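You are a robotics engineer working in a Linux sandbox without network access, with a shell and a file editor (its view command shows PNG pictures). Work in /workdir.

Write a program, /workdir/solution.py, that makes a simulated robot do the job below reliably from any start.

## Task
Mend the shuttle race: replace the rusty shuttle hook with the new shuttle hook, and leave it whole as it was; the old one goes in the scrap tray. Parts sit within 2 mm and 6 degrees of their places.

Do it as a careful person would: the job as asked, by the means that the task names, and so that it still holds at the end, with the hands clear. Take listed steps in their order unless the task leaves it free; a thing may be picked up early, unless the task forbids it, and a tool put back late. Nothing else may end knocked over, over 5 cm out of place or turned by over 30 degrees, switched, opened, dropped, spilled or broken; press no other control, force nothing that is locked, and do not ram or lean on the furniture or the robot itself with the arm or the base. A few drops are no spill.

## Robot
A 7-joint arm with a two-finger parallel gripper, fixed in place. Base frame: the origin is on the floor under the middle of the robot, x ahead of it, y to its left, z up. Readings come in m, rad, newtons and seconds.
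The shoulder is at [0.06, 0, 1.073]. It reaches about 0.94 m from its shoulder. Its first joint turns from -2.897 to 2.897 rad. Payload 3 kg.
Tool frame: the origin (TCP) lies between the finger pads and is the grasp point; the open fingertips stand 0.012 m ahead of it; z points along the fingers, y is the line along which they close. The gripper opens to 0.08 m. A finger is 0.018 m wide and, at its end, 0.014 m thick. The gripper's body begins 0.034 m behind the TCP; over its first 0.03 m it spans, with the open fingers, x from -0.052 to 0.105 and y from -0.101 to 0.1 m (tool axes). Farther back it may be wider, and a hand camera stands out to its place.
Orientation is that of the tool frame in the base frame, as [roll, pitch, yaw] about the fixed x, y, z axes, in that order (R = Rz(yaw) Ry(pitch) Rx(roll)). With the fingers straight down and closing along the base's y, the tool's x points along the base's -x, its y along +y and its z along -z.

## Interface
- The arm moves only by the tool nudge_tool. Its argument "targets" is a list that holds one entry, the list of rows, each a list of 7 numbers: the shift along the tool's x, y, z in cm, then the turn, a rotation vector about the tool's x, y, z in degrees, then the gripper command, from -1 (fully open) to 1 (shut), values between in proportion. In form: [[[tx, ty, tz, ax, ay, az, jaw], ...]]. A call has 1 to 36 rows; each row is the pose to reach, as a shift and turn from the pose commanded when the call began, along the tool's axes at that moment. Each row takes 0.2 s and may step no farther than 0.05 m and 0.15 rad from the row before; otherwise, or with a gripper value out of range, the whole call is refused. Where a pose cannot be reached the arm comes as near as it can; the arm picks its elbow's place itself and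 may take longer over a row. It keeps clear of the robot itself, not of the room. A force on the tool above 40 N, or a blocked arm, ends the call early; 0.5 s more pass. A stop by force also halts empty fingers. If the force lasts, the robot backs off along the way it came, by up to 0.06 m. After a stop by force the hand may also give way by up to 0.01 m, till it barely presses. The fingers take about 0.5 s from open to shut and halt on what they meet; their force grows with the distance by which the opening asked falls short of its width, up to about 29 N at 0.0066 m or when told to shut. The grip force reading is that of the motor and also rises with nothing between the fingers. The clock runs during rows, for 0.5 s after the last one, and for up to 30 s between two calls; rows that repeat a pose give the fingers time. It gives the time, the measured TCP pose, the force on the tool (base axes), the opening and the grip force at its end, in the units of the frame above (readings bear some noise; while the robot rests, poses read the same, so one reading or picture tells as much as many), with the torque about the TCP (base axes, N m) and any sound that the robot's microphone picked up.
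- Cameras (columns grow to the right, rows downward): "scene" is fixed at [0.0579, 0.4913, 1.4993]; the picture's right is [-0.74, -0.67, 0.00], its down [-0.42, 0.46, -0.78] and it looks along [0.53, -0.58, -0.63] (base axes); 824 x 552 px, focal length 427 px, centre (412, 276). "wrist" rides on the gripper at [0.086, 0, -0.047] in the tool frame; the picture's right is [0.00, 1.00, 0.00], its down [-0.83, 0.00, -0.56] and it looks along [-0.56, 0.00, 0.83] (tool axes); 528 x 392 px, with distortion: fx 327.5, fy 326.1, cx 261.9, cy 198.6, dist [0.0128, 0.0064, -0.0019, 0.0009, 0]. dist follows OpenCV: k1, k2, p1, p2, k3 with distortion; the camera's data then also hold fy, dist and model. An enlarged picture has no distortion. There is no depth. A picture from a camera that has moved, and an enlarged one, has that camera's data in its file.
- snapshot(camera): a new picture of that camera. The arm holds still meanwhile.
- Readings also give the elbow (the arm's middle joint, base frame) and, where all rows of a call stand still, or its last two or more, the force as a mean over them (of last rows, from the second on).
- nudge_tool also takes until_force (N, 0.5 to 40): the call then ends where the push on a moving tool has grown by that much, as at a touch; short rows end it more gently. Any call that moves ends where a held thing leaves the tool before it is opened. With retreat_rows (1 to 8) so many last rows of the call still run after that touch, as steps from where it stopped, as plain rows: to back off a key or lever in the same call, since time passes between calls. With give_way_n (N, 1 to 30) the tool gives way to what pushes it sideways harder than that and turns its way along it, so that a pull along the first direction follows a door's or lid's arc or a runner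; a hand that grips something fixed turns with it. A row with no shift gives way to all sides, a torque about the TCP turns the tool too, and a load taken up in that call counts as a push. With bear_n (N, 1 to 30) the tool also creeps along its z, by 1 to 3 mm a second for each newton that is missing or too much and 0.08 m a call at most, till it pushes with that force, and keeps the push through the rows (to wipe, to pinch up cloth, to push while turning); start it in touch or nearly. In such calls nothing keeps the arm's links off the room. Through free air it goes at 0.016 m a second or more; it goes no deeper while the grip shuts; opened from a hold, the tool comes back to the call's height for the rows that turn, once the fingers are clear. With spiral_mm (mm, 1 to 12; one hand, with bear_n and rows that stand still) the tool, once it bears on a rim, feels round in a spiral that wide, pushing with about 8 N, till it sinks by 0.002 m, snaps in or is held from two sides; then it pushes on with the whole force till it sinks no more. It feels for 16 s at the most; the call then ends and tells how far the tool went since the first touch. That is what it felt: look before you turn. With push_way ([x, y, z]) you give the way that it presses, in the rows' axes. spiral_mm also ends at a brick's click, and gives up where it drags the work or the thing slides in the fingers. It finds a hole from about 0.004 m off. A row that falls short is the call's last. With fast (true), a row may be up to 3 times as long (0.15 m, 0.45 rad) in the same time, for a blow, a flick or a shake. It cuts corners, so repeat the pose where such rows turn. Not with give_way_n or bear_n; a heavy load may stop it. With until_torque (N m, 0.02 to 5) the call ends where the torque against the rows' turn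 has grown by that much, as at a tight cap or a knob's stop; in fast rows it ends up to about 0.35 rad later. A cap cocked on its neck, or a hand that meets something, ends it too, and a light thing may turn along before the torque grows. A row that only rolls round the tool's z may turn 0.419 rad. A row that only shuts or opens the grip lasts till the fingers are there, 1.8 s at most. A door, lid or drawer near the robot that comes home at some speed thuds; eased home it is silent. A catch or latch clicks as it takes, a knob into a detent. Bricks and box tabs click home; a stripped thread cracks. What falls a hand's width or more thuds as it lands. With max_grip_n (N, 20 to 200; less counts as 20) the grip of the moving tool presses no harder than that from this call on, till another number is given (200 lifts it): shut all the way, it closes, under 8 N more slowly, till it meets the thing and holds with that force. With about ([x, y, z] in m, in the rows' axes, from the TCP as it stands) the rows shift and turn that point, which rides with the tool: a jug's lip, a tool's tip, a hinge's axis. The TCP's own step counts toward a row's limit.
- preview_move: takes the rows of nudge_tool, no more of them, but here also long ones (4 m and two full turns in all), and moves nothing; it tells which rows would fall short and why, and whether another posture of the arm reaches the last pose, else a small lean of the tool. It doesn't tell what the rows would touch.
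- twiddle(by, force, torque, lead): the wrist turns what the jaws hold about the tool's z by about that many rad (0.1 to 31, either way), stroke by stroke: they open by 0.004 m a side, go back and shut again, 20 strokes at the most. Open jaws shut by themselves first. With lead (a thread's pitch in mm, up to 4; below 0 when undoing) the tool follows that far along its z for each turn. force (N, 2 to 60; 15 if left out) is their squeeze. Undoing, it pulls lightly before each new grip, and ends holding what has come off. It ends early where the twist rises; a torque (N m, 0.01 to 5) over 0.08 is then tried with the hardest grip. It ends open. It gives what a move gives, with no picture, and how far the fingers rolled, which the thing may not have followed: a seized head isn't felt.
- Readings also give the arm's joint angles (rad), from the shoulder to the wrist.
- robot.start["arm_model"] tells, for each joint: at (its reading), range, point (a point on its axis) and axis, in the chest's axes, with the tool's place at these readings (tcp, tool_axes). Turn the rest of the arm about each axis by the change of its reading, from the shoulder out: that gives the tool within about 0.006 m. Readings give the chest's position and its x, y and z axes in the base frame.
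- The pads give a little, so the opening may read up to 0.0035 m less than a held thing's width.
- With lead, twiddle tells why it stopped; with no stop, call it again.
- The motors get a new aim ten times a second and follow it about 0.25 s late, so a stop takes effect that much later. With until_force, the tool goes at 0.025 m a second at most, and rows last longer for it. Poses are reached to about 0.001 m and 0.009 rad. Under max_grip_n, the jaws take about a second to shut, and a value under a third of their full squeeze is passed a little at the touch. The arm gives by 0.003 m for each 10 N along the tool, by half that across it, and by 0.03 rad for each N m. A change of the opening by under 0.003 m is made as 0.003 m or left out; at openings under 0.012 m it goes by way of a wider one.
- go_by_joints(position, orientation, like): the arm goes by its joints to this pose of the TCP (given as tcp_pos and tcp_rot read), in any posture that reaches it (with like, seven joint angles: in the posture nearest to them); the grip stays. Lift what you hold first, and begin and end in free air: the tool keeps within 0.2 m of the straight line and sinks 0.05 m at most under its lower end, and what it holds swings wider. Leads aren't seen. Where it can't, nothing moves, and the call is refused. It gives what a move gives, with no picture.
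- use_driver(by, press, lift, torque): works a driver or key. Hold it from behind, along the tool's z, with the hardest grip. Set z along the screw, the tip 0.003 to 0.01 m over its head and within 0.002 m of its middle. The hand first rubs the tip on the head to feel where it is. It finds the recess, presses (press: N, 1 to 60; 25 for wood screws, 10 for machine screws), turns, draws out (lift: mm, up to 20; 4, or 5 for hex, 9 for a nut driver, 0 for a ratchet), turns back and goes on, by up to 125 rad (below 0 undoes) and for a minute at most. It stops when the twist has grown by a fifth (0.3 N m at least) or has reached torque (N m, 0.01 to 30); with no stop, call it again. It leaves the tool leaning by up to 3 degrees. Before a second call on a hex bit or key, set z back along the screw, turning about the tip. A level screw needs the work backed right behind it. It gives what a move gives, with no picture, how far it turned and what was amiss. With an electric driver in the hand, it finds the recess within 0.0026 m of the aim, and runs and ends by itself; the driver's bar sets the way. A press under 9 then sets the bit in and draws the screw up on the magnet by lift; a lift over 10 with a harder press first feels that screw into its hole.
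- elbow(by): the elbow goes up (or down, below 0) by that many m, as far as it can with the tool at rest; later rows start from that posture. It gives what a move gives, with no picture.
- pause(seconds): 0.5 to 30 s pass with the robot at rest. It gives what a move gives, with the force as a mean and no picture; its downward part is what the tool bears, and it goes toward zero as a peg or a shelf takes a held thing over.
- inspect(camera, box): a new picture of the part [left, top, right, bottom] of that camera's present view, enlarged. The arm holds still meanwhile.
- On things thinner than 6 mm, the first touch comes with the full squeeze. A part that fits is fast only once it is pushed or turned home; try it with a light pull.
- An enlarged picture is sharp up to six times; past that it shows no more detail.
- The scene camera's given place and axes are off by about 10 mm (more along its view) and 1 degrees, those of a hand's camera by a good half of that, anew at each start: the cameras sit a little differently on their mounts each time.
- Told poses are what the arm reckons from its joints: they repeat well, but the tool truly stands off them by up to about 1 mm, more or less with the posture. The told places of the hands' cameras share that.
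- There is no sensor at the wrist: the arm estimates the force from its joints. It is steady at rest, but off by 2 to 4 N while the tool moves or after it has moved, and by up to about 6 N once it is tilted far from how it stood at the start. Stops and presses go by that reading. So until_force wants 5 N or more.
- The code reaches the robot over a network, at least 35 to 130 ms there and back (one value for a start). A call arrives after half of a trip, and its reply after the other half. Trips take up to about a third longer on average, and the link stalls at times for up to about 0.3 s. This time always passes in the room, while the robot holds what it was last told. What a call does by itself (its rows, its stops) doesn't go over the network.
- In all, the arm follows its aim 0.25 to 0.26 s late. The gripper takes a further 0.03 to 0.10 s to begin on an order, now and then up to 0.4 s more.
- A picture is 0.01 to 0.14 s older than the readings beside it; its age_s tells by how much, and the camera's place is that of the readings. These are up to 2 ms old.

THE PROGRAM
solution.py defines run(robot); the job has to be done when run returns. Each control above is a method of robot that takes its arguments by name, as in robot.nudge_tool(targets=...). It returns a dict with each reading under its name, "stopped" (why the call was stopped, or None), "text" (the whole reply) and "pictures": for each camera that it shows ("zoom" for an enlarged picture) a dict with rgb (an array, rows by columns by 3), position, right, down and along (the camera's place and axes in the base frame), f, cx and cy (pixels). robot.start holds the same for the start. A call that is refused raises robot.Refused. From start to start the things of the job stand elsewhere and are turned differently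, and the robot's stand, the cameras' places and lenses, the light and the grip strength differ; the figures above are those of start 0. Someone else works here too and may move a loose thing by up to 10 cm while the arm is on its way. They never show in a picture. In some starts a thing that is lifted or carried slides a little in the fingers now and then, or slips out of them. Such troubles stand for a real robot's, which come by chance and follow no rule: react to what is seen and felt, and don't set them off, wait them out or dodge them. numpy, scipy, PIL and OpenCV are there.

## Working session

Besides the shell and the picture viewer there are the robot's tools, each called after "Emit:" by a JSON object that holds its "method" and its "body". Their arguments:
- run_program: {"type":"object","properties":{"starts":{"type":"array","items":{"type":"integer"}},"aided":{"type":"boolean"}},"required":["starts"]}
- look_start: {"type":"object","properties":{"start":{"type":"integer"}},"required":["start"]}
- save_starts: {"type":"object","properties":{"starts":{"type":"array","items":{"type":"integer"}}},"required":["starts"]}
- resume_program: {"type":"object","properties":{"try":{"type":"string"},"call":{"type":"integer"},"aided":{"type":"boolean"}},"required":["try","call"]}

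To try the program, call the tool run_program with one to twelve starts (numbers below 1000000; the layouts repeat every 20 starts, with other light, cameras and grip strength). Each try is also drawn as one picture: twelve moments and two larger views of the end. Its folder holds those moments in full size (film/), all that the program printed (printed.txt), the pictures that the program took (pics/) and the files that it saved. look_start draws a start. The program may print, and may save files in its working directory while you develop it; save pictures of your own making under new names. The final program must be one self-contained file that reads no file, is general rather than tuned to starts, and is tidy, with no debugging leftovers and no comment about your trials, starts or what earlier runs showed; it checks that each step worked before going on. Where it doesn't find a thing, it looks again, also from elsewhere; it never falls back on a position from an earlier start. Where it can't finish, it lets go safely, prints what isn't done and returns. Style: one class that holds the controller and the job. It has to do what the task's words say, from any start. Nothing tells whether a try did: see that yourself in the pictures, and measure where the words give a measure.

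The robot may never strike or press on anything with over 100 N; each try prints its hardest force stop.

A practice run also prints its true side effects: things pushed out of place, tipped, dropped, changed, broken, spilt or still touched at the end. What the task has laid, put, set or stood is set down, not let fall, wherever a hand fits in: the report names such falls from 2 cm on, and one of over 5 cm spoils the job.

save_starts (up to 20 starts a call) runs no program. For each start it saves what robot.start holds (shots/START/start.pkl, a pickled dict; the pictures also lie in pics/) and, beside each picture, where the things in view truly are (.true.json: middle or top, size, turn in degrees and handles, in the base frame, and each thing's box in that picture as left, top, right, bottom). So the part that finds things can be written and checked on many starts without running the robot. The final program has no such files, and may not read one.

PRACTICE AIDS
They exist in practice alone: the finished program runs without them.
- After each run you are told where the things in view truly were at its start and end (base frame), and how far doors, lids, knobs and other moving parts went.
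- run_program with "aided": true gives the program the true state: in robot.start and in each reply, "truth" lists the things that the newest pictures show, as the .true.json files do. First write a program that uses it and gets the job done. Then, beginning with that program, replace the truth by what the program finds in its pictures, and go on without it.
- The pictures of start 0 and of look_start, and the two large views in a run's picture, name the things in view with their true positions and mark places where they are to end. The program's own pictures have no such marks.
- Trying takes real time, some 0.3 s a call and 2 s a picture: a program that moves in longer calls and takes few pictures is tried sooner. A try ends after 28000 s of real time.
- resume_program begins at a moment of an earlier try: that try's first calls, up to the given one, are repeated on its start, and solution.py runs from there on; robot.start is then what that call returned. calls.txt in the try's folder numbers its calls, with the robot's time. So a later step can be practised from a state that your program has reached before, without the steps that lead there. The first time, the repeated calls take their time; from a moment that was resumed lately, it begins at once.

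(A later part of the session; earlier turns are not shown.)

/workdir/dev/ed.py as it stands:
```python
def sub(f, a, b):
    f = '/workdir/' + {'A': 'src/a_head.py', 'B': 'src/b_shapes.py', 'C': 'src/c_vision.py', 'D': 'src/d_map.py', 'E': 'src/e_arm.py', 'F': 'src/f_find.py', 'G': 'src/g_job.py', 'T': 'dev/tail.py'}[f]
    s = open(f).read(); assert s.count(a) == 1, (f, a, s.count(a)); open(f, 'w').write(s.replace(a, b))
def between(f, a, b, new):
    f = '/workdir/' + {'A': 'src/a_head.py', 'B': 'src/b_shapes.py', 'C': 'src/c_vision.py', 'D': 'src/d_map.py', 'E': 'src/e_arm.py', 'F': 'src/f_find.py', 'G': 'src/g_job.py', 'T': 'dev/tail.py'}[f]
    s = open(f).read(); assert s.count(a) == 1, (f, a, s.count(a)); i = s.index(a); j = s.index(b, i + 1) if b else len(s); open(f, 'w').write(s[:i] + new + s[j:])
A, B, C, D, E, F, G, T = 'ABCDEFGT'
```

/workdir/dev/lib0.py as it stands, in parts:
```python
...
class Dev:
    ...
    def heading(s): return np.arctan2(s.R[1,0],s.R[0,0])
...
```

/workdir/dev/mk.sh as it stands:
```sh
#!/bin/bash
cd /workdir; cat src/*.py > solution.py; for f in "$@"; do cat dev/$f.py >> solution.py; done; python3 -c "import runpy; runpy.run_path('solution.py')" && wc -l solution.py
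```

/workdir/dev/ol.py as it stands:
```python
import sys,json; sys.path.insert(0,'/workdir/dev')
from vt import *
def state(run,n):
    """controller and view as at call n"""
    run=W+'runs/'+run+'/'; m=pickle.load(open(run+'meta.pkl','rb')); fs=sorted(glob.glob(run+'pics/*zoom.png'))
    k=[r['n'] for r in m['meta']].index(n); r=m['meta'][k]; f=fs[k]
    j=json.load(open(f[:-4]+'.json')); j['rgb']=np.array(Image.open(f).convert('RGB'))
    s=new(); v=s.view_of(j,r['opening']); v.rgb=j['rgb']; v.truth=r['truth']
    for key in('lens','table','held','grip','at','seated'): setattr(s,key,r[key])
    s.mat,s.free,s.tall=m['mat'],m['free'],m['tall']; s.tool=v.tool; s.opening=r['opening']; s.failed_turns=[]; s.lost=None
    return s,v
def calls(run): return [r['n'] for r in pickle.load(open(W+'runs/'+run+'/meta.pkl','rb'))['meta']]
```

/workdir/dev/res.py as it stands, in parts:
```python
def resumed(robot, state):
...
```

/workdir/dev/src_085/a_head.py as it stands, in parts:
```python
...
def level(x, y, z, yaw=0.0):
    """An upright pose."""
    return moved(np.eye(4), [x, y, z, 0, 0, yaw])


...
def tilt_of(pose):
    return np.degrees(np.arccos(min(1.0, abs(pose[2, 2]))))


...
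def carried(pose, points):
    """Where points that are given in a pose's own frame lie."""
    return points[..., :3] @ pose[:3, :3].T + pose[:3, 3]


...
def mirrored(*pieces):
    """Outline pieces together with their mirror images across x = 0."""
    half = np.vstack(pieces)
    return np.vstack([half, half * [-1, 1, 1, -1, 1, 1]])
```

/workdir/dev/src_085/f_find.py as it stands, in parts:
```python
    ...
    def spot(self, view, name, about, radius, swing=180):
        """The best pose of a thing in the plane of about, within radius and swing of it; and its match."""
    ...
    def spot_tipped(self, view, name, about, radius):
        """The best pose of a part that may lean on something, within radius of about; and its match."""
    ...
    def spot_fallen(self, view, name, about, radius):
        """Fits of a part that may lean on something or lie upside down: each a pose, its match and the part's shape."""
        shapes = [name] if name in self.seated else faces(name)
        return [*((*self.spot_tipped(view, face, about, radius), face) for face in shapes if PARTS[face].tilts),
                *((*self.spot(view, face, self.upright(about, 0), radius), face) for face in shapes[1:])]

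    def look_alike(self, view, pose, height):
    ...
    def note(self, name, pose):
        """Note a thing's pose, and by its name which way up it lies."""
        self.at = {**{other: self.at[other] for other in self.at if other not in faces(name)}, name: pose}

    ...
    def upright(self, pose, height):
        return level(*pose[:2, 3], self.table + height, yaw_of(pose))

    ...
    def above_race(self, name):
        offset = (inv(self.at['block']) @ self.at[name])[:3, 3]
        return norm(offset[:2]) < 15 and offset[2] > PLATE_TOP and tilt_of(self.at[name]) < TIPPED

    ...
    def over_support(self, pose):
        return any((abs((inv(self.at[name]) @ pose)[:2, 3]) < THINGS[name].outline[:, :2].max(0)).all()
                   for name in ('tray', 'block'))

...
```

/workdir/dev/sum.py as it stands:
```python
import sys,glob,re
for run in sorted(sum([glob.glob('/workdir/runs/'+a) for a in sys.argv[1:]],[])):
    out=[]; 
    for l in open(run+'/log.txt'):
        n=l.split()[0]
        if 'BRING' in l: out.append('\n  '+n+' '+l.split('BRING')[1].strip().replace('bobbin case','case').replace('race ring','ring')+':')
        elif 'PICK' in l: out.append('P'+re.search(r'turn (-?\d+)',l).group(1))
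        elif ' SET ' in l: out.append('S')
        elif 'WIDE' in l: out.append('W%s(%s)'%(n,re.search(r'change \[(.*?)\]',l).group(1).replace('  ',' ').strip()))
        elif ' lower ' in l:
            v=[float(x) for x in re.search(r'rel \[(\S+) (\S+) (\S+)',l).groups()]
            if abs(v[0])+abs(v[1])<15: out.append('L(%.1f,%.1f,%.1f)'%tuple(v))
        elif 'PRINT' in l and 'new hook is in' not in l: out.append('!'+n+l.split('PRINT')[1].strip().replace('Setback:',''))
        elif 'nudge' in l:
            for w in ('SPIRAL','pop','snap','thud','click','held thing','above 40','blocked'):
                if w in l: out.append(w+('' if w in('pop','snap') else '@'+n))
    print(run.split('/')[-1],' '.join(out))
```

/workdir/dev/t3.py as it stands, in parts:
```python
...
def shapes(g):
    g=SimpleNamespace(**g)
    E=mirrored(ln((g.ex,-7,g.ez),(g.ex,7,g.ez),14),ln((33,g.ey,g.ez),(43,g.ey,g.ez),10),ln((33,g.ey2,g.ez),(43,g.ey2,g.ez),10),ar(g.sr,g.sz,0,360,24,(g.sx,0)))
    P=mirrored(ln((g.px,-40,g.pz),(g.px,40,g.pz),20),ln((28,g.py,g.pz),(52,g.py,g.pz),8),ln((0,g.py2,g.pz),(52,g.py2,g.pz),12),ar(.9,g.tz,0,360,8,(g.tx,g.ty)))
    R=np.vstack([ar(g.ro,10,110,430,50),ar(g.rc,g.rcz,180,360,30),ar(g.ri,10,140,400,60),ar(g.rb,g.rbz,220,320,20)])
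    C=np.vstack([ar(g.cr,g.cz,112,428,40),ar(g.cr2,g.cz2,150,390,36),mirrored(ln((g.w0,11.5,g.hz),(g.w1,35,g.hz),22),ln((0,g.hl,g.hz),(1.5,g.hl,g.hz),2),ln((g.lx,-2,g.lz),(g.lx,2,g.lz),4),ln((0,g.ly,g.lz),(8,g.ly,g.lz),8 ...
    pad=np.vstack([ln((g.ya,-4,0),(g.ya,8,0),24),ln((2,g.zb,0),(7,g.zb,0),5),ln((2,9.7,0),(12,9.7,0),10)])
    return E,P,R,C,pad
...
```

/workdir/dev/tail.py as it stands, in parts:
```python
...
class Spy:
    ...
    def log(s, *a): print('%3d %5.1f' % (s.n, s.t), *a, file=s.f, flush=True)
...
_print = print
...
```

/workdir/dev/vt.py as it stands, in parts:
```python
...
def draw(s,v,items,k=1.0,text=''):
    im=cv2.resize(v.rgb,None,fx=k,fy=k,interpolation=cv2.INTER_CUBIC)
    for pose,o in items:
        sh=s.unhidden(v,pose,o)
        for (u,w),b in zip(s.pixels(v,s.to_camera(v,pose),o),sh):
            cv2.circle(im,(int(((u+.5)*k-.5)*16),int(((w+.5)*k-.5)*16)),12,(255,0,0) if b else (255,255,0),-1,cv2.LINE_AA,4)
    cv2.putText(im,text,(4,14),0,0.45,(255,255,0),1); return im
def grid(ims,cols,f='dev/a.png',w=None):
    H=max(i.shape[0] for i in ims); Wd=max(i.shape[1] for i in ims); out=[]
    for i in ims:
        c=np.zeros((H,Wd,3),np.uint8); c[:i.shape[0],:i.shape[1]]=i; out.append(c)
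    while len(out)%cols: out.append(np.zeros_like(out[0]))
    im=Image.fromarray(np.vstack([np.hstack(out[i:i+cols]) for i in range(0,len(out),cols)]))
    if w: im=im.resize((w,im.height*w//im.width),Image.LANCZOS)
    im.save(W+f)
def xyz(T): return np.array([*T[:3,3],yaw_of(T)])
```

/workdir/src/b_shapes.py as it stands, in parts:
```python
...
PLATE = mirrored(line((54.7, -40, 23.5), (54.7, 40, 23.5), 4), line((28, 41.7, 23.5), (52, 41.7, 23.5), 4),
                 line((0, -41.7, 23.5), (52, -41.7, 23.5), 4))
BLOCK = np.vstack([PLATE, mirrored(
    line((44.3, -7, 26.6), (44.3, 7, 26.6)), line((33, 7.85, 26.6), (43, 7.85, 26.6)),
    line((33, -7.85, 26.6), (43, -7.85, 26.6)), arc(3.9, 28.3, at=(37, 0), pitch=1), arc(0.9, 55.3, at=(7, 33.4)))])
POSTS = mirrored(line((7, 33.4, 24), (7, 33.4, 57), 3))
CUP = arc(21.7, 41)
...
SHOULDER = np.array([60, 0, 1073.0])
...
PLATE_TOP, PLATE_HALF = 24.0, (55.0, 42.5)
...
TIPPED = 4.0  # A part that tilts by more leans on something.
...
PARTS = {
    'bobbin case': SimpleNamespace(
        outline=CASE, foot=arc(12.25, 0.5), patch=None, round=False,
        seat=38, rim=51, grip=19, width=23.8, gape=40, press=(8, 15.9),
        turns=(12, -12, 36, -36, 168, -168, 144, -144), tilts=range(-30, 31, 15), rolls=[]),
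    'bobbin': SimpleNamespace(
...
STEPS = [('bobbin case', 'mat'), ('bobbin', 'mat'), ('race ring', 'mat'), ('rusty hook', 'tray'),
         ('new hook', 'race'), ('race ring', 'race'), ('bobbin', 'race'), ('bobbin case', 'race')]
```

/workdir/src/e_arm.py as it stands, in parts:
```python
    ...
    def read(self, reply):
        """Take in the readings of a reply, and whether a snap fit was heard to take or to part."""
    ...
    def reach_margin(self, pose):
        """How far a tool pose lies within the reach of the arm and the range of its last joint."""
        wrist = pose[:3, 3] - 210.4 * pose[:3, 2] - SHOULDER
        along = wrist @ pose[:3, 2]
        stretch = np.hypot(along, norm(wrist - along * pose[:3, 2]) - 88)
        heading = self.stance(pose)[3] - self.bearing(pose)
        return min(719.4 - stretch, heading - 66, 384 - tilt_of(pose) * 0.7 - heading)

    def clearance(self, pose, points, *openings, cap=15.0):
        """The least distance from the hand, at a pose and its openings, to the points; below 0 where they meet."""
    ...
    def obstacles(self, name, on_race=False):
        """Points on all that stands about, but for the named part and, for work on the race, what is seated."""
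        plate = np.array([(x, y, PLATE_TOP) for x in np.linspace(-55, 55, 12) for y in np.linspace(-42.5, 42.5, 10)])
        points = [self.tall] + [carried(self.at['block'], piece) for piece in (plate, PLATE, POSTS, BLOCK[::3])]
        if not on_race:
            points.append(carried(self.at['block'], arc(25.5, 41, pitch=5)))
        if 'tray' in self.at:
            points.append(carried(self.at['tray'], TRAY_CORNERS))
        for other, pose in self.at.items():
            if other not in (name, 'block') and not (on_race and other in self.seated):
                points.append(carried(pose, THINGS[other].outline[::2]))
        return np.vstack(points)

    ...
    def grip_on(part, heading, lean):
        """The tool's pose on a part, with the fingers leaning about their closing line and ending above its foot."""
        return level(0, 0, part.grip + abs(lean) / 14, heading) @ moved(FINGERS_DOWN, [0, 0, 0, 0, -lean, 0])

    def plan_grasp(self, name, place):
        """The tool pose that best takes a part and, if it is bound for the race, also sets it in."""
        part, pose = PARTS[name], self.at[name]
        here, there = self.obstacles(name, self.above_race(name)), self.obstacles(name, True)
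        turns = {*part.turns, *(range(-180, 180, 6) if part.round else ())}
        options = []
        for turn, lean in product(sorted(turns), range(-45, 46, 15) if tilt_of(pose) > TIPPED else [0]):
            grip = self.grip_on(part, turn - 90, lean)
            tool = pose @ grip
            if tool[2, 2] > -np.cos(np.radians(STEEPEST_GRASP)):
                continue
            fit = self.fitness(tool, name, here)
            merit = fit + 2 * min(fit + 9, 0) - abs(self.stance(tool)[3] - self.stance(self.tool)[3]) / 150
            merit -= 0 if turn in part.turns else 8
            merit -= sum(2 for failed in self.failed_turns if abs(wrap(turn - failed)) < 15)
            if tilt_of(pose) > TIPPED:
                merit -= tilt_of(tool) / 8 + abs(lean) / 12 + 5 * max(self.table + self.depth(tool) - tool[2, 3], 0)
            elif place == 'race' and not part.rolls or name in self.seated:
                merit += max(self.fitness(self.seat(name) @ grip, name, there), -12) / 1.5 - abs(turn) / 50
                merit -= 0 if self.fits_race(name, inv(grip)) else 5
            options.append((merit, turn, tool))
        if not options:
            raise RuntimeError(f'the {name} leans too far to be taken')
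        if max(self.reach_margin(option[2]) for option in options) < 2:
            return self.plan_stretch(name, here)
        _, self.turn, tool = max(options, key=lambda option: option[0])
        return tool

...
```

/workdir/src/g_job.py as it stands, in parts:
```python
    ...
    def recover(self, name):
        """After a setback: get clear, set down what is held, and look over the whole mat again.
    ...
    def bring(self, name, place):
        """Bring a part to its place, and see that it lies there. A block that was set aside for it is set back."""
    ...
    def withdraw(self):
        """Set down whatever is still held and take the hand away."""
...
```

```bash
cd /workdir/dev; cat > u23.py <<'E'
from ol import *
ims=[]
for run,n in (('086_start411',274),('086_start411',279),('086_start414',68),('086_start414',72),('086_start414',90),('086_start414',94)):
    s,v=state(run,n); ims.append(draw(s,v,[],1.0,'%s %d'%(run,n)))
grid(ims,3)
s,v=state('086_start411',274)
g=level(94.1,625.9,777.3,93.4)@s.grip_on(PARTS['bobbin'],-108,0)
print('tall',s.clearance(g,s.tall,36),'all',s.clearance(g,s.obstacles('bobbin'),36))
for turn in range(-180,180,18):
    g=level(94.1,625.9,777.3,93.4)@s.grip_on(PARTS['bobbin'],turn-90,0)
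    print(turn,[round(s.clearance(g,p,36),1) for p in (s.tall,carried(s.at['block'],POSTS),s.obstacles('bobbin'))], round(s.reach_margin(g)))
print(s.tall[norm(s.tall[:,:2]-[94,626],axis=1)<120][:,2].max())
E
python3 u23.py
```

```text
tall 15.0 all -4.3503264916107725
-180 [np.float64(-9.7), np.float64(-2.4), np.float64(-9.7)] 31
-162 [np.float64(-3.7), np.float64(-2.4), np.float64(-4.2)] 49
-144 [np.float64(3.2), np.float64(11.9), np.float64(-5.6)] 67
-126 [np.float64(-0.1), 15.0, np.float64(-3.6)] 85
-108 [np.float64(-2.2), np.float64(12.1), np.float64(-2.2)] 103
-90 [np.float64(-9.7), np.float64(13.5), np.float64(-9.7)] 121
-72 [np.float64(-3.7), np.float64(12.0), np.float64(-3.7)] 139
-54 [np.float64(3.4), 15.0, np.float64(-5.0)] 157
-36 [np.float64(14.0), 15.0, np.float64(-5.2)] 143
-18 [15.0, np.float64(3.7), np.float64(-4.4)] 125
0 [15.0, np.float64(-2.4), np.float64(-4.6)] 107
18 [15.0, np.float64(-2.4), np.float64(-4.2)] 89
36 [np.float64(13.2), np.float64(11.9), np.float64(-5.6)] 71
54 [np.float64(-0.1), 15.0, np.float64(-3.6)] 53
72 [np.float64(-2.2), np.float64(9.7), np.float64(-2.2)] 35
90 [np.float64(-9.7), np.float64(-2.4), np.float64(-9.7)] 17
108 [np.float64(-3.7), np.float64(-1.2), np.float64(-3.7)] -1
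126 [np.float64(3.4), 15.0, np.float64(-5.0)] -19
144 [np.float64(0.9), 15.0, np.float64(-5.2)] -5
162 [np.float64(-3.7), np.float64(3.7), np.float64(-4.4)] 13
870.0
```

View /workdir/dev/a.png

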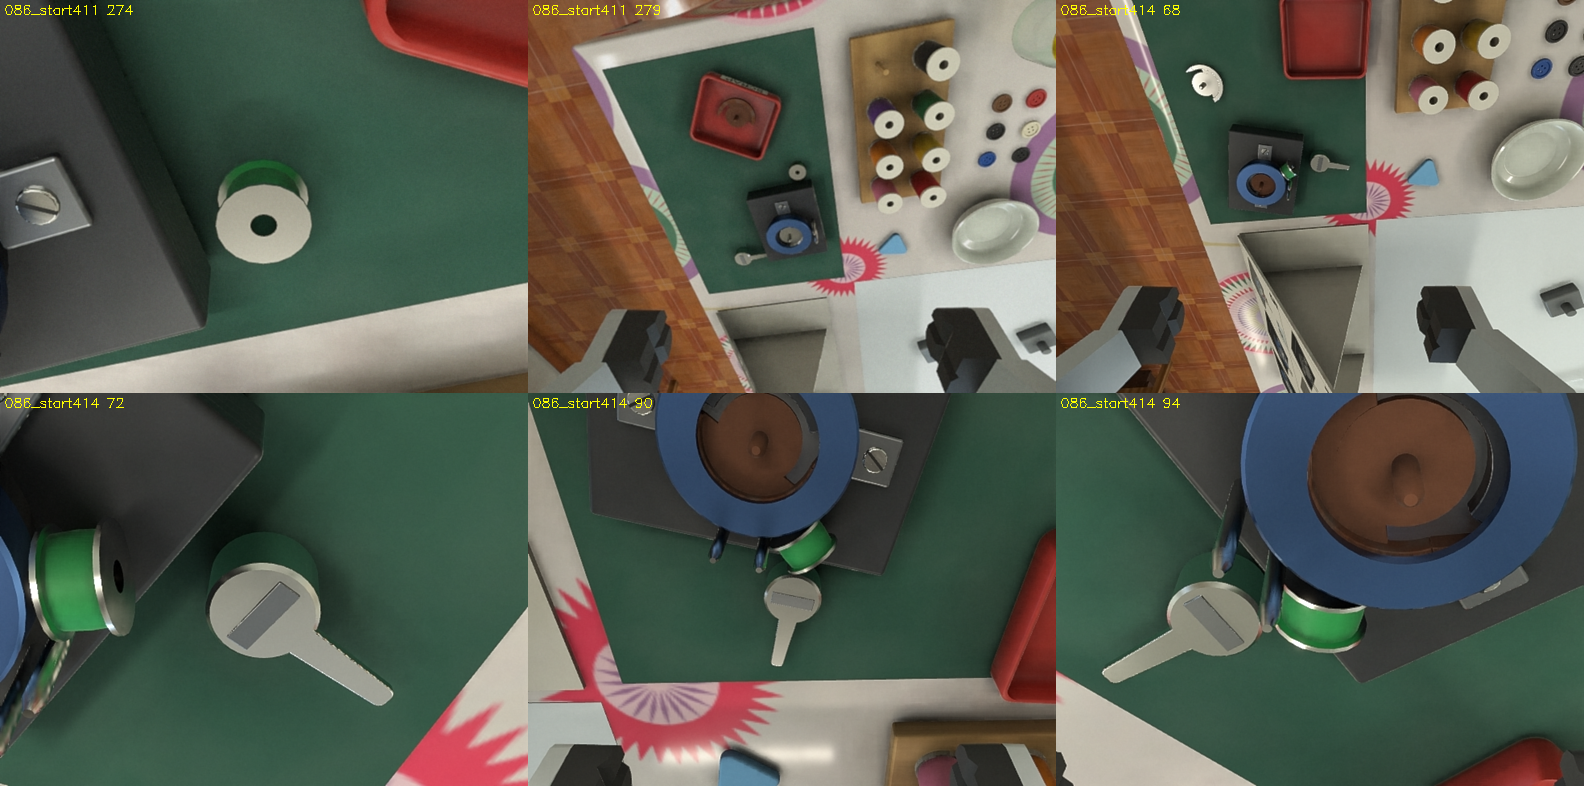

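```bash
cd /workdir/dev; cat > u24.py <<'E'
from ol import *
import random
rng=np.random.default_rng(0)
res={}
for run in sorted(glob.glob(W+'runs/085_start*'))+sorted(glob.glob(W+'runs/086_start41[12345]')):
    run=run.split('/')[-1]
    n=[c for c in calls(run) if c>24][0]
    s,v=state(run,n); s.held=None
    s.at={k:s.at[k] for k in ('block','tray')}; s.seated=[]
    for name,r in (('bobbin',10.2),('bobbin case',12.3),('race ring',28.8),('new hook',17)):
        part=PARTS[name]
        for k in range(12):
            while True:
                p=rng.uniform(-110,110,2); d=np.maximum(abs(p)-PLATE_HALF,0)
                if not r<norm(d)<r+30: continue
                pose=s.upright(s.at['block']@level(*p,0,rng.uniform(-40,40)),0)
                c=np.rint((inv(s.mat)@pose)[:2,3]/2).astype(int)+len(s.free)//2
                if s.free[c[1],c[0]] and (abs((inv(s.at['tray'])@pose)[:2,3])-[42.5,37.5]).max()>r and norm(pose[:3,3]-SHOULDER)<860: break
            pts=s.obstacles(name); pts=pts[norm(pts[:,:2]-pose[:2,3],axis=1)<130]
            turns={*part.turns,*(range(-180,180,6) if part.round else ())}
            def best(shifts,gape,leans=(0,)):
                b=-99
                for t in turns:
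                    for sh in shifts:
                      for l in leans:
                        tool=pose@s.grip_on(part,t-90,l)@level(sh,0,0)
                        if s.reach_margin(tool)>2: b=max(b,s.clearance(tool,pts,part.width,gape,cap=3))
                        if b>1: return True
                return False
            res.setdefault(name,[]).append([best((0,),part.gape),best((0,-5,5),part.gape),best((0,),part.width+8),best((0,-5,5),part.width+8),best((0,),part.gape,(0,-15,15,-30,30)),best((0,-5,5),part.width+8,(0,-15,15,-30,30))])
for k,v in res.items(): print(k,np.mean(v,0))
E
time python3 u24.py
```

```text
Traceback (most recent call last):
  File "/workdir/dev/u24.py", line 9, in <module>
    s.at={k:s.at[k] for k in ('block','tray')}; s.seated=[]
            ~~~~^^^
KeyError: 'tray'

real	0m0.409s
user	0m0.547s
sys	0m0.060s
```

```bash
cd /workdir/dev; sed -i 's/if c>24\]\[0\]/if c>36][0]/' u24.py; time python3 u24.py
```

```text
bobbin [0.86 0.9  0.86 0.9  0.96 0.98]
bobbin case [0.61 0.71 0.63 0.73 0.74 0.82]
race ring [0.87 0.89 0.87 0.9  0.96 0.97]
new hook [0.86 0.91 0.86 0.91 0.99 0.99]
real	0m50.441s
user	0m50.573s
sys	0m0.040s
```

```bash
cd /workdir/dev; python3 - <<'E'
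from ed import *
sub(E, """        turns = {*part.turns, *(range(-180, 180, 6) if part.round else ())}
        options = []
        for turn, lean in product(sorted(turns), range(-45, 46, 15) if tilt_of(pose) > TIPPED else [0]):
""", """        turns = {*part.turns, *(range(-180, 180, 6) if part.round else ())}
        awkward = tilt_of(pose) > TIPPED or self.hemmed_in(name)
        options = []
        for turn, lean in product(sorted(turns), range(-45, 46, 15) if awkward else [0]):
""")
sub(E, """            if tilt_of(pose) > TIPPED:
                merit -= tilt_of(tool)""", """            if awkward:
                merit -= tilt_of(tool)""")
sub(E, """    def plan_grasp(self, name, place):
""", '''    def hemmed_in(self, name):
        """Whether the upright hand reaches a part beside the race, but has no room there at any heading."""
        part, points = PARTS[name], self.obstacles(name)
        tools = [self.at[name] @ self.grip_on(part, turn - 90, 0) for turn in part.turns]
        rooms = [self.clearance(tool, points, part.width, part.gape) for tool in tools if self.reach_margin(tool) > 2]
        return not self.above_race(name) and max(rooms, default=1) < 1

    def plan_grasp(self, name, place):
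''')
E
cat > u25.py <<'E'
from ol import *
s,v=state('086_start411',274); name='bobbin'
s.at[name]=level(94.1,625.9,777.3,93.4)
print(s.hemmed_in(name)); g=s.plan_grasp(name,'race'); print(s.turn,tilt_of(g),s.clearance(g,s.obstacles(name),19.2,36),s.reach_margin(g))
pts=s.obstacles(name); o=[]
for t in range(-180,180,6):
  for l in range(-45,46,15):
    g=s.at[name]@s.grip_on(PARTS[name],t-90,l)
    if s.reach_margin(g)>2: o.append((round(s.clearance(g,pts,19.2,36),1),round(s.clearance(g,pts,19.2,28),1),t,l))
print(sorted(o)[::-1][:10]); print(sorted(o,key=lambda a:-a[1])[:10])
E
python3 u25.py
```

```text
True
-72 15.00000000000007 0.4834664987023416 138.5184796541996
[(np.float64(0.5), np.float64(1.2), -72, -15), (np.float64(-0.9), np.float64(-0.9), 66, 0), (np.float64(-0.9), np.float64(-0.9), -114, 0), (np.float64(-1.4), np.float64(-1.4), -78, -15), (np.float64(-1.5), np.float64(-1.5), -114, 15), (np.float64(-1.6), np.float64(-1.0), -66, -15), (np.float64(-1.6), np.float64(-1.6), 60, 15), (np.float64(-1.6), np.float64(-1.6), 60, 0), (np.float64(-1.6), np.float64(-1.6), -120, 0), (np.float64(-1.6), np.float64(-1.6), -120, -15)]
[(np.float64(0.5), np.float64(1.2), -72, -15), (np.float64(-0.9), np.float64(-0.9), -114, 0), (np.float64(-0.9), np.float64(-0.9), 66, 0), (np.float64(-1.6), np.float64(-1.0), -66, -15), (np.float64(-1.4), np.float64(-1.4), -78, -15), (np.float64(-1.5), np.float64(-1.5), -114, 15), (np.float64(-1.6), np.float64(-1.6), -120, -15), (np.float64(-1.6), np.float64(-1.6), -120, 0), (np.float64(-1.6), np.float64(-1.6), 60, 0), (np.float64(-1.6), np.float64(-1.6), 60, 15)]
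```

```bash
cd /workdir; ls runs/086_start411/*.pkl; sed -n '268,275p' runs/086_start411/calls.txt | cut -c1-120; cat > dev/e27.py <<'E'

def run(robot):
    s = resumed(robot, '086_start411/state271.pkl')
    try:
        for k in (6, 7): s.bring(*STEPS[k])
        s.withdraw()
    except Exception: s.log(traceback.format_exc()); _print(traceback.format_exc()[-400:])
    pickle.dump(dict(meta=s.meta, mat=s.mat, free=s.free, tall=s.tall, lens=s.lens, table=s.table), open('meta.pkl', 'wb'))
E
dev/mk.sh tail res e27
```

```text
runs/086_start411/meta.pkl
runs/086_start411/state164.pkl
runs/086_start411/state202.pkl
runs/086_start411/state271.pkl
runs/086_start411/state46.pkl
runs/086_start411/state69.pkl
runs/086_start411/state89.pkl
268 570.3 s nudge_tool
269 571.7 s nudge_tool
270 573.9 s nudge_tool
271 575.7 s nudge_tool
272 576.6 s nudge_tool
273 577.8 s nudge_tool
274 577.8 s inspect
275 580.9 s nudge_tool
1532 solution.py
```

Emit:
{"method": "resume_program", "body": {"try": "086_start411", "call": 271, "aided": true}}

```text
start 411: the program ran to its end; ended at 751 s after 108 calls; force stops 0; side effects: none; picture: runs/087_start411/film.png
truly, at the start (base frame, m): race block middle [0.118, 0.701, 0.804], turned 93.0 degrees; new shuttle hook middle [0.253, 0.655, 0.784], turned -87.0 degrees; race ring middle [0.118, 0.701, 0.816], turned 93.0 degrees; bobbin case middle [0.106, 0.7, 0.823], turned 93.0 degrees; rusty shuttle hook middle [0.114, 0.7, 0.82], turned 93.0 degrees; race scrap top [0.151, 0.547, 0.781], turned -30.0 degrees; thread spool middle [-0.054, 0.518, 0.809], turned -9.0 degrees; lid middle [-0.17, 0.515, 0.844], turned -90.0 degrees; thread spool middle [-0.006, 0.566, 0.809], turned -88.0 degrees; thread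 spool middle [-0.054, 0.566, 0.809], turned -171.0 degrees; thread spool middle [-0.006, 0.614, 0.809], turned -136.0 degrees; thread spool middle [-0.054, 0.614, 0.809], turned -127.0 degrees; small jar middle [-0.17, 0.515, 0.811], turned -90.0 degrees; spool rack middle [-0.03, 0.59, 0.798], turned -90.0 degrees; thread spool middle [-0.006, 0.662, 0.809], turned 18.0 degrees; scrap tray middle [0.151, 0.547, 0.787], turned -30.0 degrees
truly, at the end (base frame, m): race block middle [0.118, 0.701, 0.804], turned 93.0 degrees; new shuttle hook middle [0.114, 0.7, 0.82], turned 95.0 degrees; race ring middle [0.118, 0.701, 0.816], turned 84.0 degrees; bobbin case middle [0.106, 0.7, 0.823], turned 94.0 degrees; rusty shuttle hook middle [0.148, 0.544, 0.788], turned 155.0 degrees; race scrap top [0.151, 0.547, 0.781], turned -30.0 degrees; scrap tray middle [0.151, 0.547, 0.787], turned -30.0 degrees; thread spool middle [-0.006, 0.566, 0.809], turned -88.0 degrees; thread spool middle [-0.006, 0.614, 0.809], turned -136.0 degrees; thread spool middle [-0.006, 0.662, 0.809], turned 18.0 degrees; thread spool middle [-0.054, 0.518, 0.809], turned -9.0 degrees; thread spool middle [-0.054, 0.566, 0.809], turned -171.0 degrees; thread spool middle [-0.054, 0.614, 0.809], turned -127.0 degrees; spool rack middle [-0.03, 0.59, 0.798], turned -90.0 degrees; thread spool middle [-0.054, 0.662, 0.809], turned 135.0 degrees; lid middle [-0.17, 0.515, 0.844], turned -90.0 degrees
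Setback: the fingers met something over the bobbin.
Setback: the fingers met something over the bobbin.
Setback: the fingers met something over the bobbin.
Setback: the fingers met something over the bobbin.
Setback: the fingers met something over the bobbin.
```

```bash
cd /workdir; python3 dev/sum.py '087*'; grep 'PICK\|stopped in' runs/087_start411/log.txt | cut -c1-170
```

```text
087_start411 
  0 bobbin race: P-126 !6 the fingers met something over the bobbin. P54 !17 the fingers met something over the bobbin. P-72 !29 the fingers met something over the bobbin. P-126 !39 the fingers met something over the bobbin. P-72 !50 the fingers met something over the bobbin. P72 L(0.5,-0.6,-0.2) 
  80 case race: P12 L(0.1,-0.3,1.0) snap
  5 582.5 PICK bobbin [92.7 625.7 796.5 y-122.6 t0.0] turn -126 room -2.7 reach 84.4
  6 586.0    nudge 4 [ 0.4   0.76 49.76 -0.16  0.19 -0.09  0.1 ] feel -> [ 93.1 626.6 813.1] F [-2.7, 1.2, 1.5] w 34.8 stopped in row 4: the force on the tool changed by 
 15 601.7 PICK bobbin [93.7 627.4 796.3 y57.4 t0.0] turn 54 room -3.6 reach 53.6
 17 606.7    nudge 4 [ 1.89 -1.2  50.14 -0.2  -0.12  0.16  0.1 ] feel -> [ 94.5 628.3 813.5] F [-1.4, 0.4, 1.9] w 35.6 stopped in row 4: the force on the tool changed by 
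 26 622.3 PICK bobbin [93.0 626.1 797.5 y-68.6 t15.0] turn -72 room 0.0 reach 138.4
 29 627.8    nudge 4 [ 4.13  0.37 15.45  0.1   0.17  0.06  0.1 ] feel -> [ 93.9 626.7 811.8] F [-1.8, 0.4, 1.0] w 35.6 stopped in row 3: the force on the tool changed by 
 37 640.6 PICK bobbin [92.7 625.9 796.3 y-122.6 t0.0] turn -126 room -2.8 reach 84.4
 39 645.3    nudge 4 [-1.28  0.74 49.98  0.15 -0.02  0.43  0.1 ] feel -> [ 93.5 627.2 813.5] F [-2.4, 0.1, 1.4] w 35.6 stopped in row 4: the force on the tool changed by 
 47 657.3 PICK bobbin [93.0 625.6 797.5 y-68.6 t15.0] turn -72 room 0.5 reach 138.4
 50 662.6    nudge 4 [ 3.72  0.01 14.81  0.   -0.    0.11  0.1 ] feel -> [ 93.3 625.8 811.4] F [-2.0, -0.7, 0.2] w 35.6 stopped in row 3: the force on the tool changed by
 61 680.9 PICK bobbin [93.6 627.4 796.5 y75.4 t0.0] turn 72 room -2.2 reach 35.6
 64 686.9    nudge 4 [ 0.59 -0.21 15.64  0.04 -0.01  0.21  0.1 ] feel -> [ 93.4 628.6 797.8] F [-1.0, 0.7, 0.3] w 35.6 stopped in row 4: the force on the tool changed by 
 82 711.1 PICK bobbin case [195.9 754.2 795.5 y15.9 t0.0] turn 12 room 15.0 reach 37.8
 97 732.9    nudge 12 [ 0.08 -0.02 17.55  0.    0.    0.    1.  ] feel -> [118.5 701.2 835.2] F [-2.0, 0.2, 1.5] w 23.4 stopped in row 12: the force on the tool changed b
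```

```bash
cd /workdir/dev; python3 - <<'E'
s=open('u24.py').read()
s=s.replace("pts=s.obstacles(name); ","pts=s.obstacles(name); low=pts[pts[:,2]<s.table+25]; pts=np.vstack([pts,low-[0,0,8],low-[0,0,16]]); ")
s=s.replace("best((0,),part.width+8),best((0,-5,5),part.width+8),best((0,),part.gape,(0,-15,15,-30,30)),best((0,-5,5),part.width+8,(0,-15,15,-30,30))","best((0,-5,5),part.width+8),best((0,),part.gape,(0,-15,15,-30,30))")
open('u24.py','w').write(s)
E
time python3 u24.py
```

```text
bobbin [0.86 0.9  0.9  0.95]
bobbin case [0.61 0.71 0.73 0.71]
race ring [0.87 0.89 0.9  0.96]
new hook [0.86 0.91 0.91 0.99]
real	0m47.553s
user	0m47.590s
sys	0m0.081s
```

```bash
cd /workdir/dev; python3 - <<'E'
from ed import *
sub(E, "merit -= 0 if turn in part.turns else 8", "merit -= 0 if awkward or turn in part.turns else 8")
sub(E, """        plate = np.array([(x, y, PLATE_TOP) for x in np.linspace(-55, 55, 12) for y in np.linspace(-42.5, 42.5, 10)])
        points = [self.tall] + [carried(self.at['block'], piece) for piece in (plate, PLATE, POSTS, BLOCK[::3])]
""", """        points = [self.tall] + [carried(self.at['block'], piece) for piece in (PLATE_BULK, PLATE, POSTS, BLOCK[::3])]
""")
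sub(B, """POSTS = mirrored(""", """PLATE_BULK = np.array(list(product(np.linspace(-55, 55, 12), np.linspace(-42.5, 42.5, 10), (8, 16, 24))))
POSTS = mirrored(""")
E
python3 u25.py; cd ..; dev/mk.sh tail res e27
```

```text
True
66 1.4787793334710982e-06 -0.9189974763622786 41.481519310654846
[(np.float64(-0.9), np.float64(-0.8), -72, -15), (np.float64(-0.9), np.float64(-0.9), 66, 0), (np.float64(-0.9), np.float64(-0.9), -114, 0), (np.float64(-1.4), np.float64(-1.4), -78, -15), (np.float64(-1.5), np.float64(-1.5), -114, 15), (np.float64(-1.6), np.float64(-1.6), 60, 0), (np.float64(-1.6), np.float64(-1.6), -120, 0), (np.float64(-2.2), np.float64(-2.2), 72, 0), (np.float64(-2.2), np.float64(-2.2), -108, 0), (np.float64(-2.4), np.float64(-1.7), -66, 0)]
[(np.float64(-0.9), np.float64(-0.8), -72, -15), (np.float64(-0.9), np.float64(-0.9), -114, 0), (np.float64(-0.9), np.float64(-0.9), 66, 0), (np.float64(-3.3), np.float64(-1.0), -66, -15), (np.float64(-1.4), np.float64(-1.4), -78, -15), (np.float64(-1.5), np.float64(-1.5), -114, 15), (np.float64(-1.6), np.float64(-1.6), -120, 0), (np.float64(-1.6), np.float64(-1.6), 60, 0), (np.float64(-2.4), np.float64(-1.7), -66, 0), (np.float64(-3.8), np.float64(-2.0), -60, -15)]
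1532 solution.py
```

Emit:
{"method": "resume_program", "body": {"try": "086_start411", "call": 271, "aided": true}}

```text
start 411: the program ran to its end; ended at 674 s after 66 calls; force stops 0; side effects: none; picture: runs/088_start411/film.png
truly, at the start (base frame, m): race block middle [0.118, 0.701, 0.804], turned 93.0 degrees; new shuttle hook middle [0.253, 0.655, 0.784], turned -87.0 degrees; race ring middle [0.118, 0.701, 0.816], turned 93.0 degrees; bobbin case middle [0.106, 0.7, 0.823], turned 93.0 degrees; rusty shuttle hook middle [0.114, 0.7, 0.82], turned 93.0 degrees; race scrap top [0.151, 0.547, 0.781], turned -30.0 degrees; thread spool middle [-0.054, 0.518, 0.809], turned -9.0 degrees; lid middle [-0.17, 0.515, 0.844], turned -90.0 degrees; thread spool middle [-0.006, 0.566, 0.809], turned -88.0 degrees; thread spool middle [-0.054, 0.566, 0.809], turned -171.0 degrees; thread spool middle [-0.006, 0.614, 0.809], turned -136.0 degrees; thread spool middle [-0.054, 0.614, 0.809], turned -127.0 degrees; small jar middle [-0.17, 0.515, 0.811], turned -90.0 degrees; spool rack middle [-0.03, 0.59, 0.798], turned -90.0 degrees; thread spool middle [-0.006, 0.662, 0.809], turned 18.0 degrees; scrap tray middle [0.151, 0.547, 0.787], turned -30.0 degrees
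truly, at the end (base frame, m): race block middle [0.118, 0.701, 0.804], turned 93.0 degrees; new shuttle hook middle [0.114, 0.7, 0.82], turned 95.0 degrees; race ring middle [0.118, 0.701, 0.816], turned 84.0 degrees; bobbin case middle [0.106, 0.7, 0.823], turned 93.0 degrees; rusty shuttle hook middle [0.148, 0.544, 0.788], turned 155.0 degrees; race scrap top [0.151, 0.547, 0.781], turned -30.0 degrees; scrap tray middle [0.151, 0.547, 0.787], turned -30.0 degrees; thread spool middle [-0.006, 0.566, 0.809], turned -88.0 degrees; thread spool middle [-0.006, 0.614, 0.809], turned -136.0 degrees; thread spool middle [-0.006, 0.662, 0.809], turned 18.0 degrees; thread spool middle [-0.054, 0.518, 0.809], turned -9.0 degrees; thread spool middle [-0.054, 0.566, 0.809], turned -171.0 degrees; thread spool middle [-0.054, 0.614, 0.809], turned -127.0 degrees; spool rack middle [-0.03, 0.59, 0.798], turned -90.0 degrees; thread spool middle [-0.054, 0.662, 0.809], turned 135.0 degrees; lid middle [-0.17, 0.515, 0.844], turned -90.0 degrees
```

```bash
cd /workdir/dev; cat > u26.py <<'E'
from ol import *
ims=[]
for n in (72,74,90,94,107):
    try: s,v=state('086_start414',n)
    except ValueError: continue
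    items=[]
    for h in (0,24):
        p,m=s.spot(v,'upturned bobbin',level(100,738,s.table+h),70 if n==90 else 25)
        print(n,h,xyz(p),round(m,2),s.over_support(p)); items.append((p,PARTS['upturned bobbin'].outline))
    ims.append(draw(s,v,items[1:],1.0,str(n)))
s,v=state('086_start414',90)
p,m=s.spot(v,'upturned bobbin',level(100,738,s.table+24),70); s.note('upturned bobbin',p); print(s.seated)
g=s.plan_grasp('upturned bobbin','mat'); print(s.turn,tilt_of(g),s.clearance(g,s.obstacles('upturned bobbin'),19.2,36),s.clearance(g,s.obstacles('upturned bobbin'),19.2,26))
grid(ims,3)
E
python3 u26.py
```

```text
72 0 [ 97.1  751.97 776.81 -58.  ] 0.48 True
72 24 [ 96.73 736.07 800.52 122.43] 0.51 True
74 0 [ 82.36 739.11 776.82 -61.3 ] 0.48 False
74 24 [ 96.49 737.64 800.64 120.56] 0.6 True
90 0 [ 85.73 739.26 776.81 118.74] 0.65 True
90 24 [ 97.66 736.84 800.71 123.41] 0.75 True
94 0 [ 80.65 725.07 776.8  -65.91] 0.44 False
94 24 [ 97.21 736.84 800.62 123.42] 0.64 True
107 0 [110.53 746.6  776.87 126.93] 0.46 True
107 24 [ 96.39 736.86 800.63 122.42] 0.64 True
['rusty hook', 'race ring']
0 0.007753424132655458 -3.2074981259104565 -3.2074981259104565
```

View /workdir/dev/a.png

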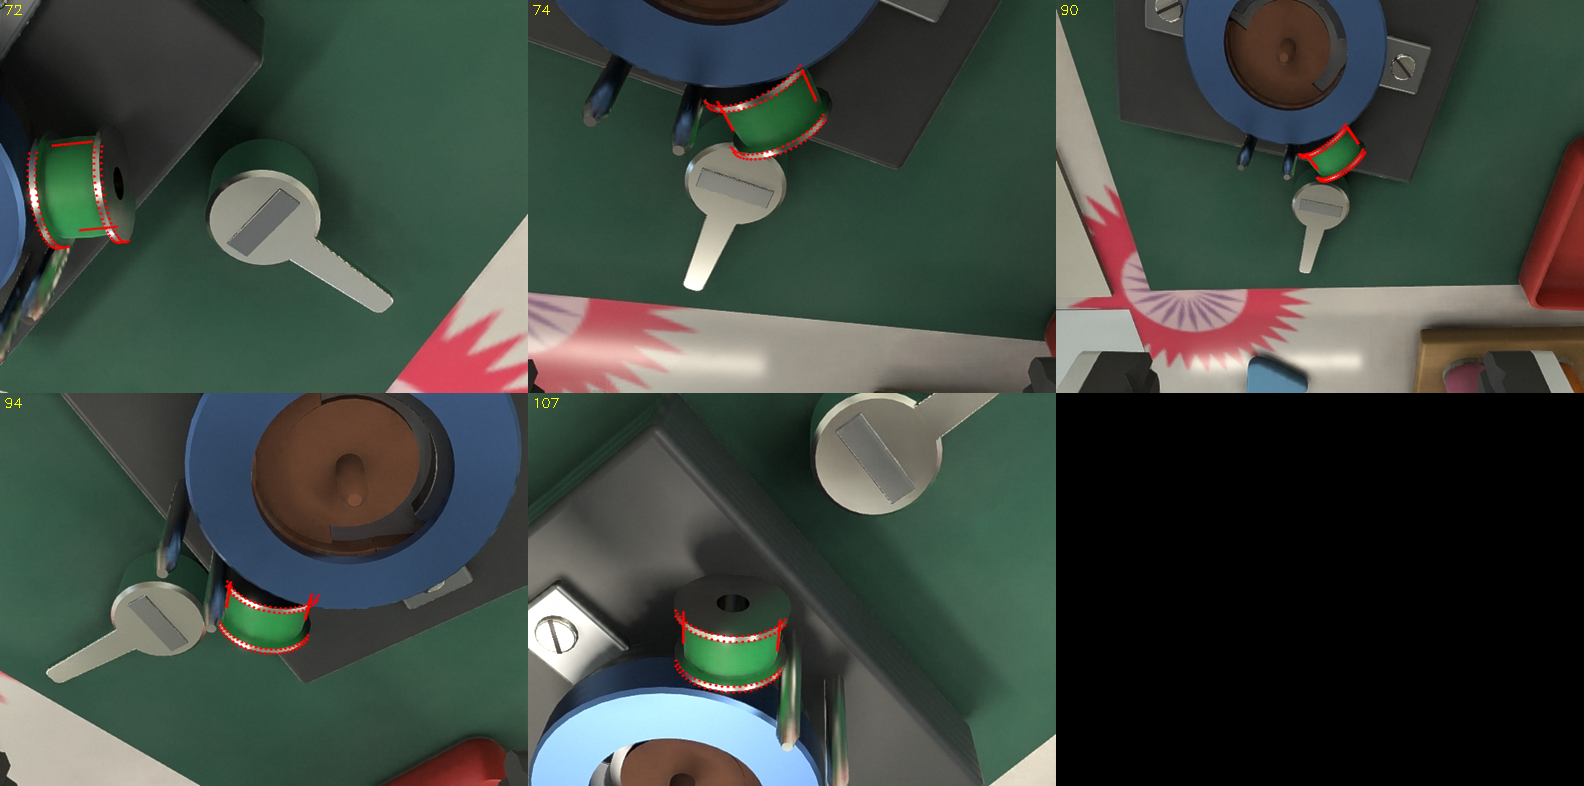

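```bash
cd /workdir/dev; python3 - <<'E'
from ed import *
sub(F, """        return [*((*self.spot_tipped(view, face, about, radius), face) for face in shapes if PARTS[face].tilts),
                *((*self.spot(view, face, self.upright(about, 0), radius), face) for face in shapes[1:])]
""", """        fits = [(*self.spot_tipped(view, face, about, radius), face) for face in shapes if PARTS[face].tilts]
        for face, height in product(shapes[1:], (0, PLATE_TOP)):
            pose, match = self.spot(view, face, self.upright(about, height), radius)
            if not height or self.over_support(pose):
                fits.append((pose, match, face))
        return fits
""")
E
cd ..; ls runs/086_start414/*.pkl; cat > dev/e28.py <<'E'

def run(robot):
    s = resumed(robot, '086_start414/state50.pkl'); name = 'bobbin'
    try:
        s.at[name] = s.upright(s.tool, 62); s.seated.remove(name)
        s.recover(name)
        s.bring(*STEPS[1])
        s.withdraw()
    except Exception: s.log(traceback.format_exc()); _print(traceback.format_exc()[-200:])
    pickle.dump(dict(meta=s.meta, mat=s.mat, free=s.free, tall=s.tall, lens=s.lens, table=s.table), open('meta.pkl', 'wb'))
E
dev/mk.sh tail res e28
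```

```text
runs/086_start414/meta.pkl
runs/086_start414/state50.pkl
1538 solution.py
```

Emit:
{"method": "resume_program", "body": {"try": "086_start414", "call": 65, "aided": true}}

```text
start 414: the program ran to its end; ended at 816 s after 281 calls; force stops 0; side effects: race ring is still touched; picture: runs/089_start414/film.png
truly, at the start (base frame, m): race block middle [0.132, 0.75, 0.804], turned 76.0 degrees; new shuttle hook middle [0.176, 0.637, 0.784], turned 123.0 degrees; race ring middle [0.132, 0.75, 0.816], turned 76.0 degrees; bobbin case middle [0.12, 0.753, 0.823], turned 76.0 degrees; rusty shuttle hook middle [0.128, 0.751, 0.82], turned 76.0 degrees; race scrap top [0.044, 0.604, 0.781], turned -4.0 degrees; lid middle [-0.22, 0.515, 0.844], turned -90.0 degrees; small jar middle [-0.22, 0.515, 0.811], turned -90.0 degrees; thread spool middle [-0.104, 0.518, 0.809], turned -9.0 degrees; thread spool middle [-0.104, 0.566, 0.809], turned -171.0 degrees; thread spool middle [-0.056, 0.566, 0.809], turned -88.0 degrees; button middle [-0.194, 0.587, 0.777], turned -87.0 degrees; thread spool middle [-0.104, 0.614, 0.809], turned -127.0 degrees; button middle [-0.23, 0.588, 0.777], turned -40.0 degrees; spool rack middle [-0.08, 0.59, 0.798], turned -90.0 degrees; thread spool middle [-0.056, 0.614, 0.809], turned -136.0 degrees
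truly, at the end (base frame, m): race block middle [0.132, 0.75, 0.804], turned 76.0 degrees; new shuttle hook middle [0.176, 0.637, 0.784], turned 123.0 degrees; green bobbin middle [0.097, 0.738, 0.811], turned 123.0 degrees; race ring middle [0.132, 0.75, 0.816], turned 76.0 degrees; bobbin case middle [0.049, 0.746, 0.785], turned 76.0 degrees; rusty shuttle hook middle [0.127, 0.751, 0.82], turned 76.0 degrees; scrap tray middle [0.044, 0.604, 0.787], turned -4.0 degrees; tailor's chalk middle [-0.069, 0.78, 0.778], turned -70.0 degrees; thread spool middle [-0.104, 0.662, 0.809], turned 135.0 degrees; spool rack middle [-0.08, 0.59, 0.798], turned -90.0 degrees; thread spool middle [-0.104, 0.566, 0.809], turned -171.0 degrees; thread spool middle [-0.104, 0.518, 0.809], turned -9.0 degrees; button middle [-0.188, 0.657, 0.777], turned -34.0 degrees; button dish middle [-0.2, 0.76, 0.79], turned -90.0 degrees; button middle [-0.192, 0.621, 0.777], turned -76.0 degrees; leaflet middle [0.095, 1.066, 0.908], turned 90.0 degrees
Setback: the bobbin is not where it was.
Setback: the fingers met something over the upturned bobbin.
Setback: the fingers met something over the upturned bobbin.
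Setback: the fingers met something over the upturned bobbin.
Setback: the fingers met something over the upturned bobbin.
Setback: the fingers met something over the upturned bobbin.
Setback: the fingers met something over the upturned bobbin.
Setback: the fingers met something over the upturned bobbin.
Setback: the fingers met something over the upturned bobbin.
Setback: the fingers met something over the upturned bobbin.
Setback: the fingers met something over the upturned bobbin.
Setback: the fingers met something over the upturned bobbin.
Setback: the fingers met something over the upturned bobbin.
Setback: the fingers met something over the upturned bobbin.
Setback: the fingers met something over the upturned bobbin.
Setback: the fingers met something over the upturned bobbin.
^^^^^^^^
  File "solution.py", line 1390, in bring
    raise RuntimeError(trouble or f'the {name} does not come to rest in its place')
RuntimeError: the fingers met something over the upturned bobbin
```

```bash
cd /workdir/dev; cat > u27.py <<'E'
from ol import *
s,v=state('086_start414',90); name='upturned bobbin'
p,m=s.spot(v,name,level(100,738,s.table+24),70); s.note(name,p); pts=s.obstacles(name)
for t in (0,180):
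  for l in (-30,-15,0,15,30):
    print(t,l,[round(float(s.clearance(p@level(0,0,0,t-90)@level(sh,0,0)@s.grip_on(PARTS[name],0,l),pts,19.2,36)),1) for sh in (-8,-6,-3,0,3,6,8)], round(s.reach_margin(p@s.grip_on(PARTS[name],t-90,l))))
for t in (-30,-20,-10,10,20,30):
    print(t,[round(float(s.clearance(p@level(0,0,0,t-90)@level(sh,0,0)@s.grip_on(PARTS[name],0,0),pts,19.2,36)),1) for sh in (-8,-6,-3,0,3,6,8)])
E
python3 u27.py
```

```text
0 -30 [-3.3, -3.1, -3.3, -4.4, -6.7, -8.7, -7.9] -4
0 -15 [-1.4, -3.1, -3.1, -3.5, -5.5, -6.0, -7.3] 34
0 0 [1.3, 0.8, -2.2, -3.2, -5.5, -5.5, -6.0] 68
0 15 [3.0, 1.0, -1.1, -3.2, -4.8, -5.5, -6.0] 67
0 30 [2.1, 0.6, -1.9, -3.2, -5.0, -5.5, -6.0] 57
180 -30 [-6.0, -5.5, -5.0, -3.2, -1.9, 0.6, 2.1] 60
180 -15 [-6.0, -5.5, -4.8, -3.2, -1.1, 1.0, 3.0] 60
180 0 [-6.0, -5.5, -5.5, -3.2, -2.2, 0.8, 1.3] 60
180 15 [-7.3, -6.0, -5.5, -3.5, -3.1, -3.1, -1.4] 34
180 30 [-7.9, -8.7, -6.7, -4.4, -3.1, -3.1, -3.1] -4
-30 [-4.3, -4.3, -5.2, -7.4, -7.6, -7.6, -7.3]
-20 [-1.9, -3.9, -4.3, -4.3, -6.7, -7.6, -7.6]
-10 [0.5, -1.5, -3.9, -3.9, -3.9, -5.3, -7.3]
10 [-0.4, -0.4, -3.1, -5.2, -6.7, -6.7, -6.7]
20 [-1.0, -3.0, -5.3, -6.2, -7.0, -6.6, -6.6]
30 [-4.8, -6.5, -6.5, -6.7, -6.5, -6.1, -6.2]
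```

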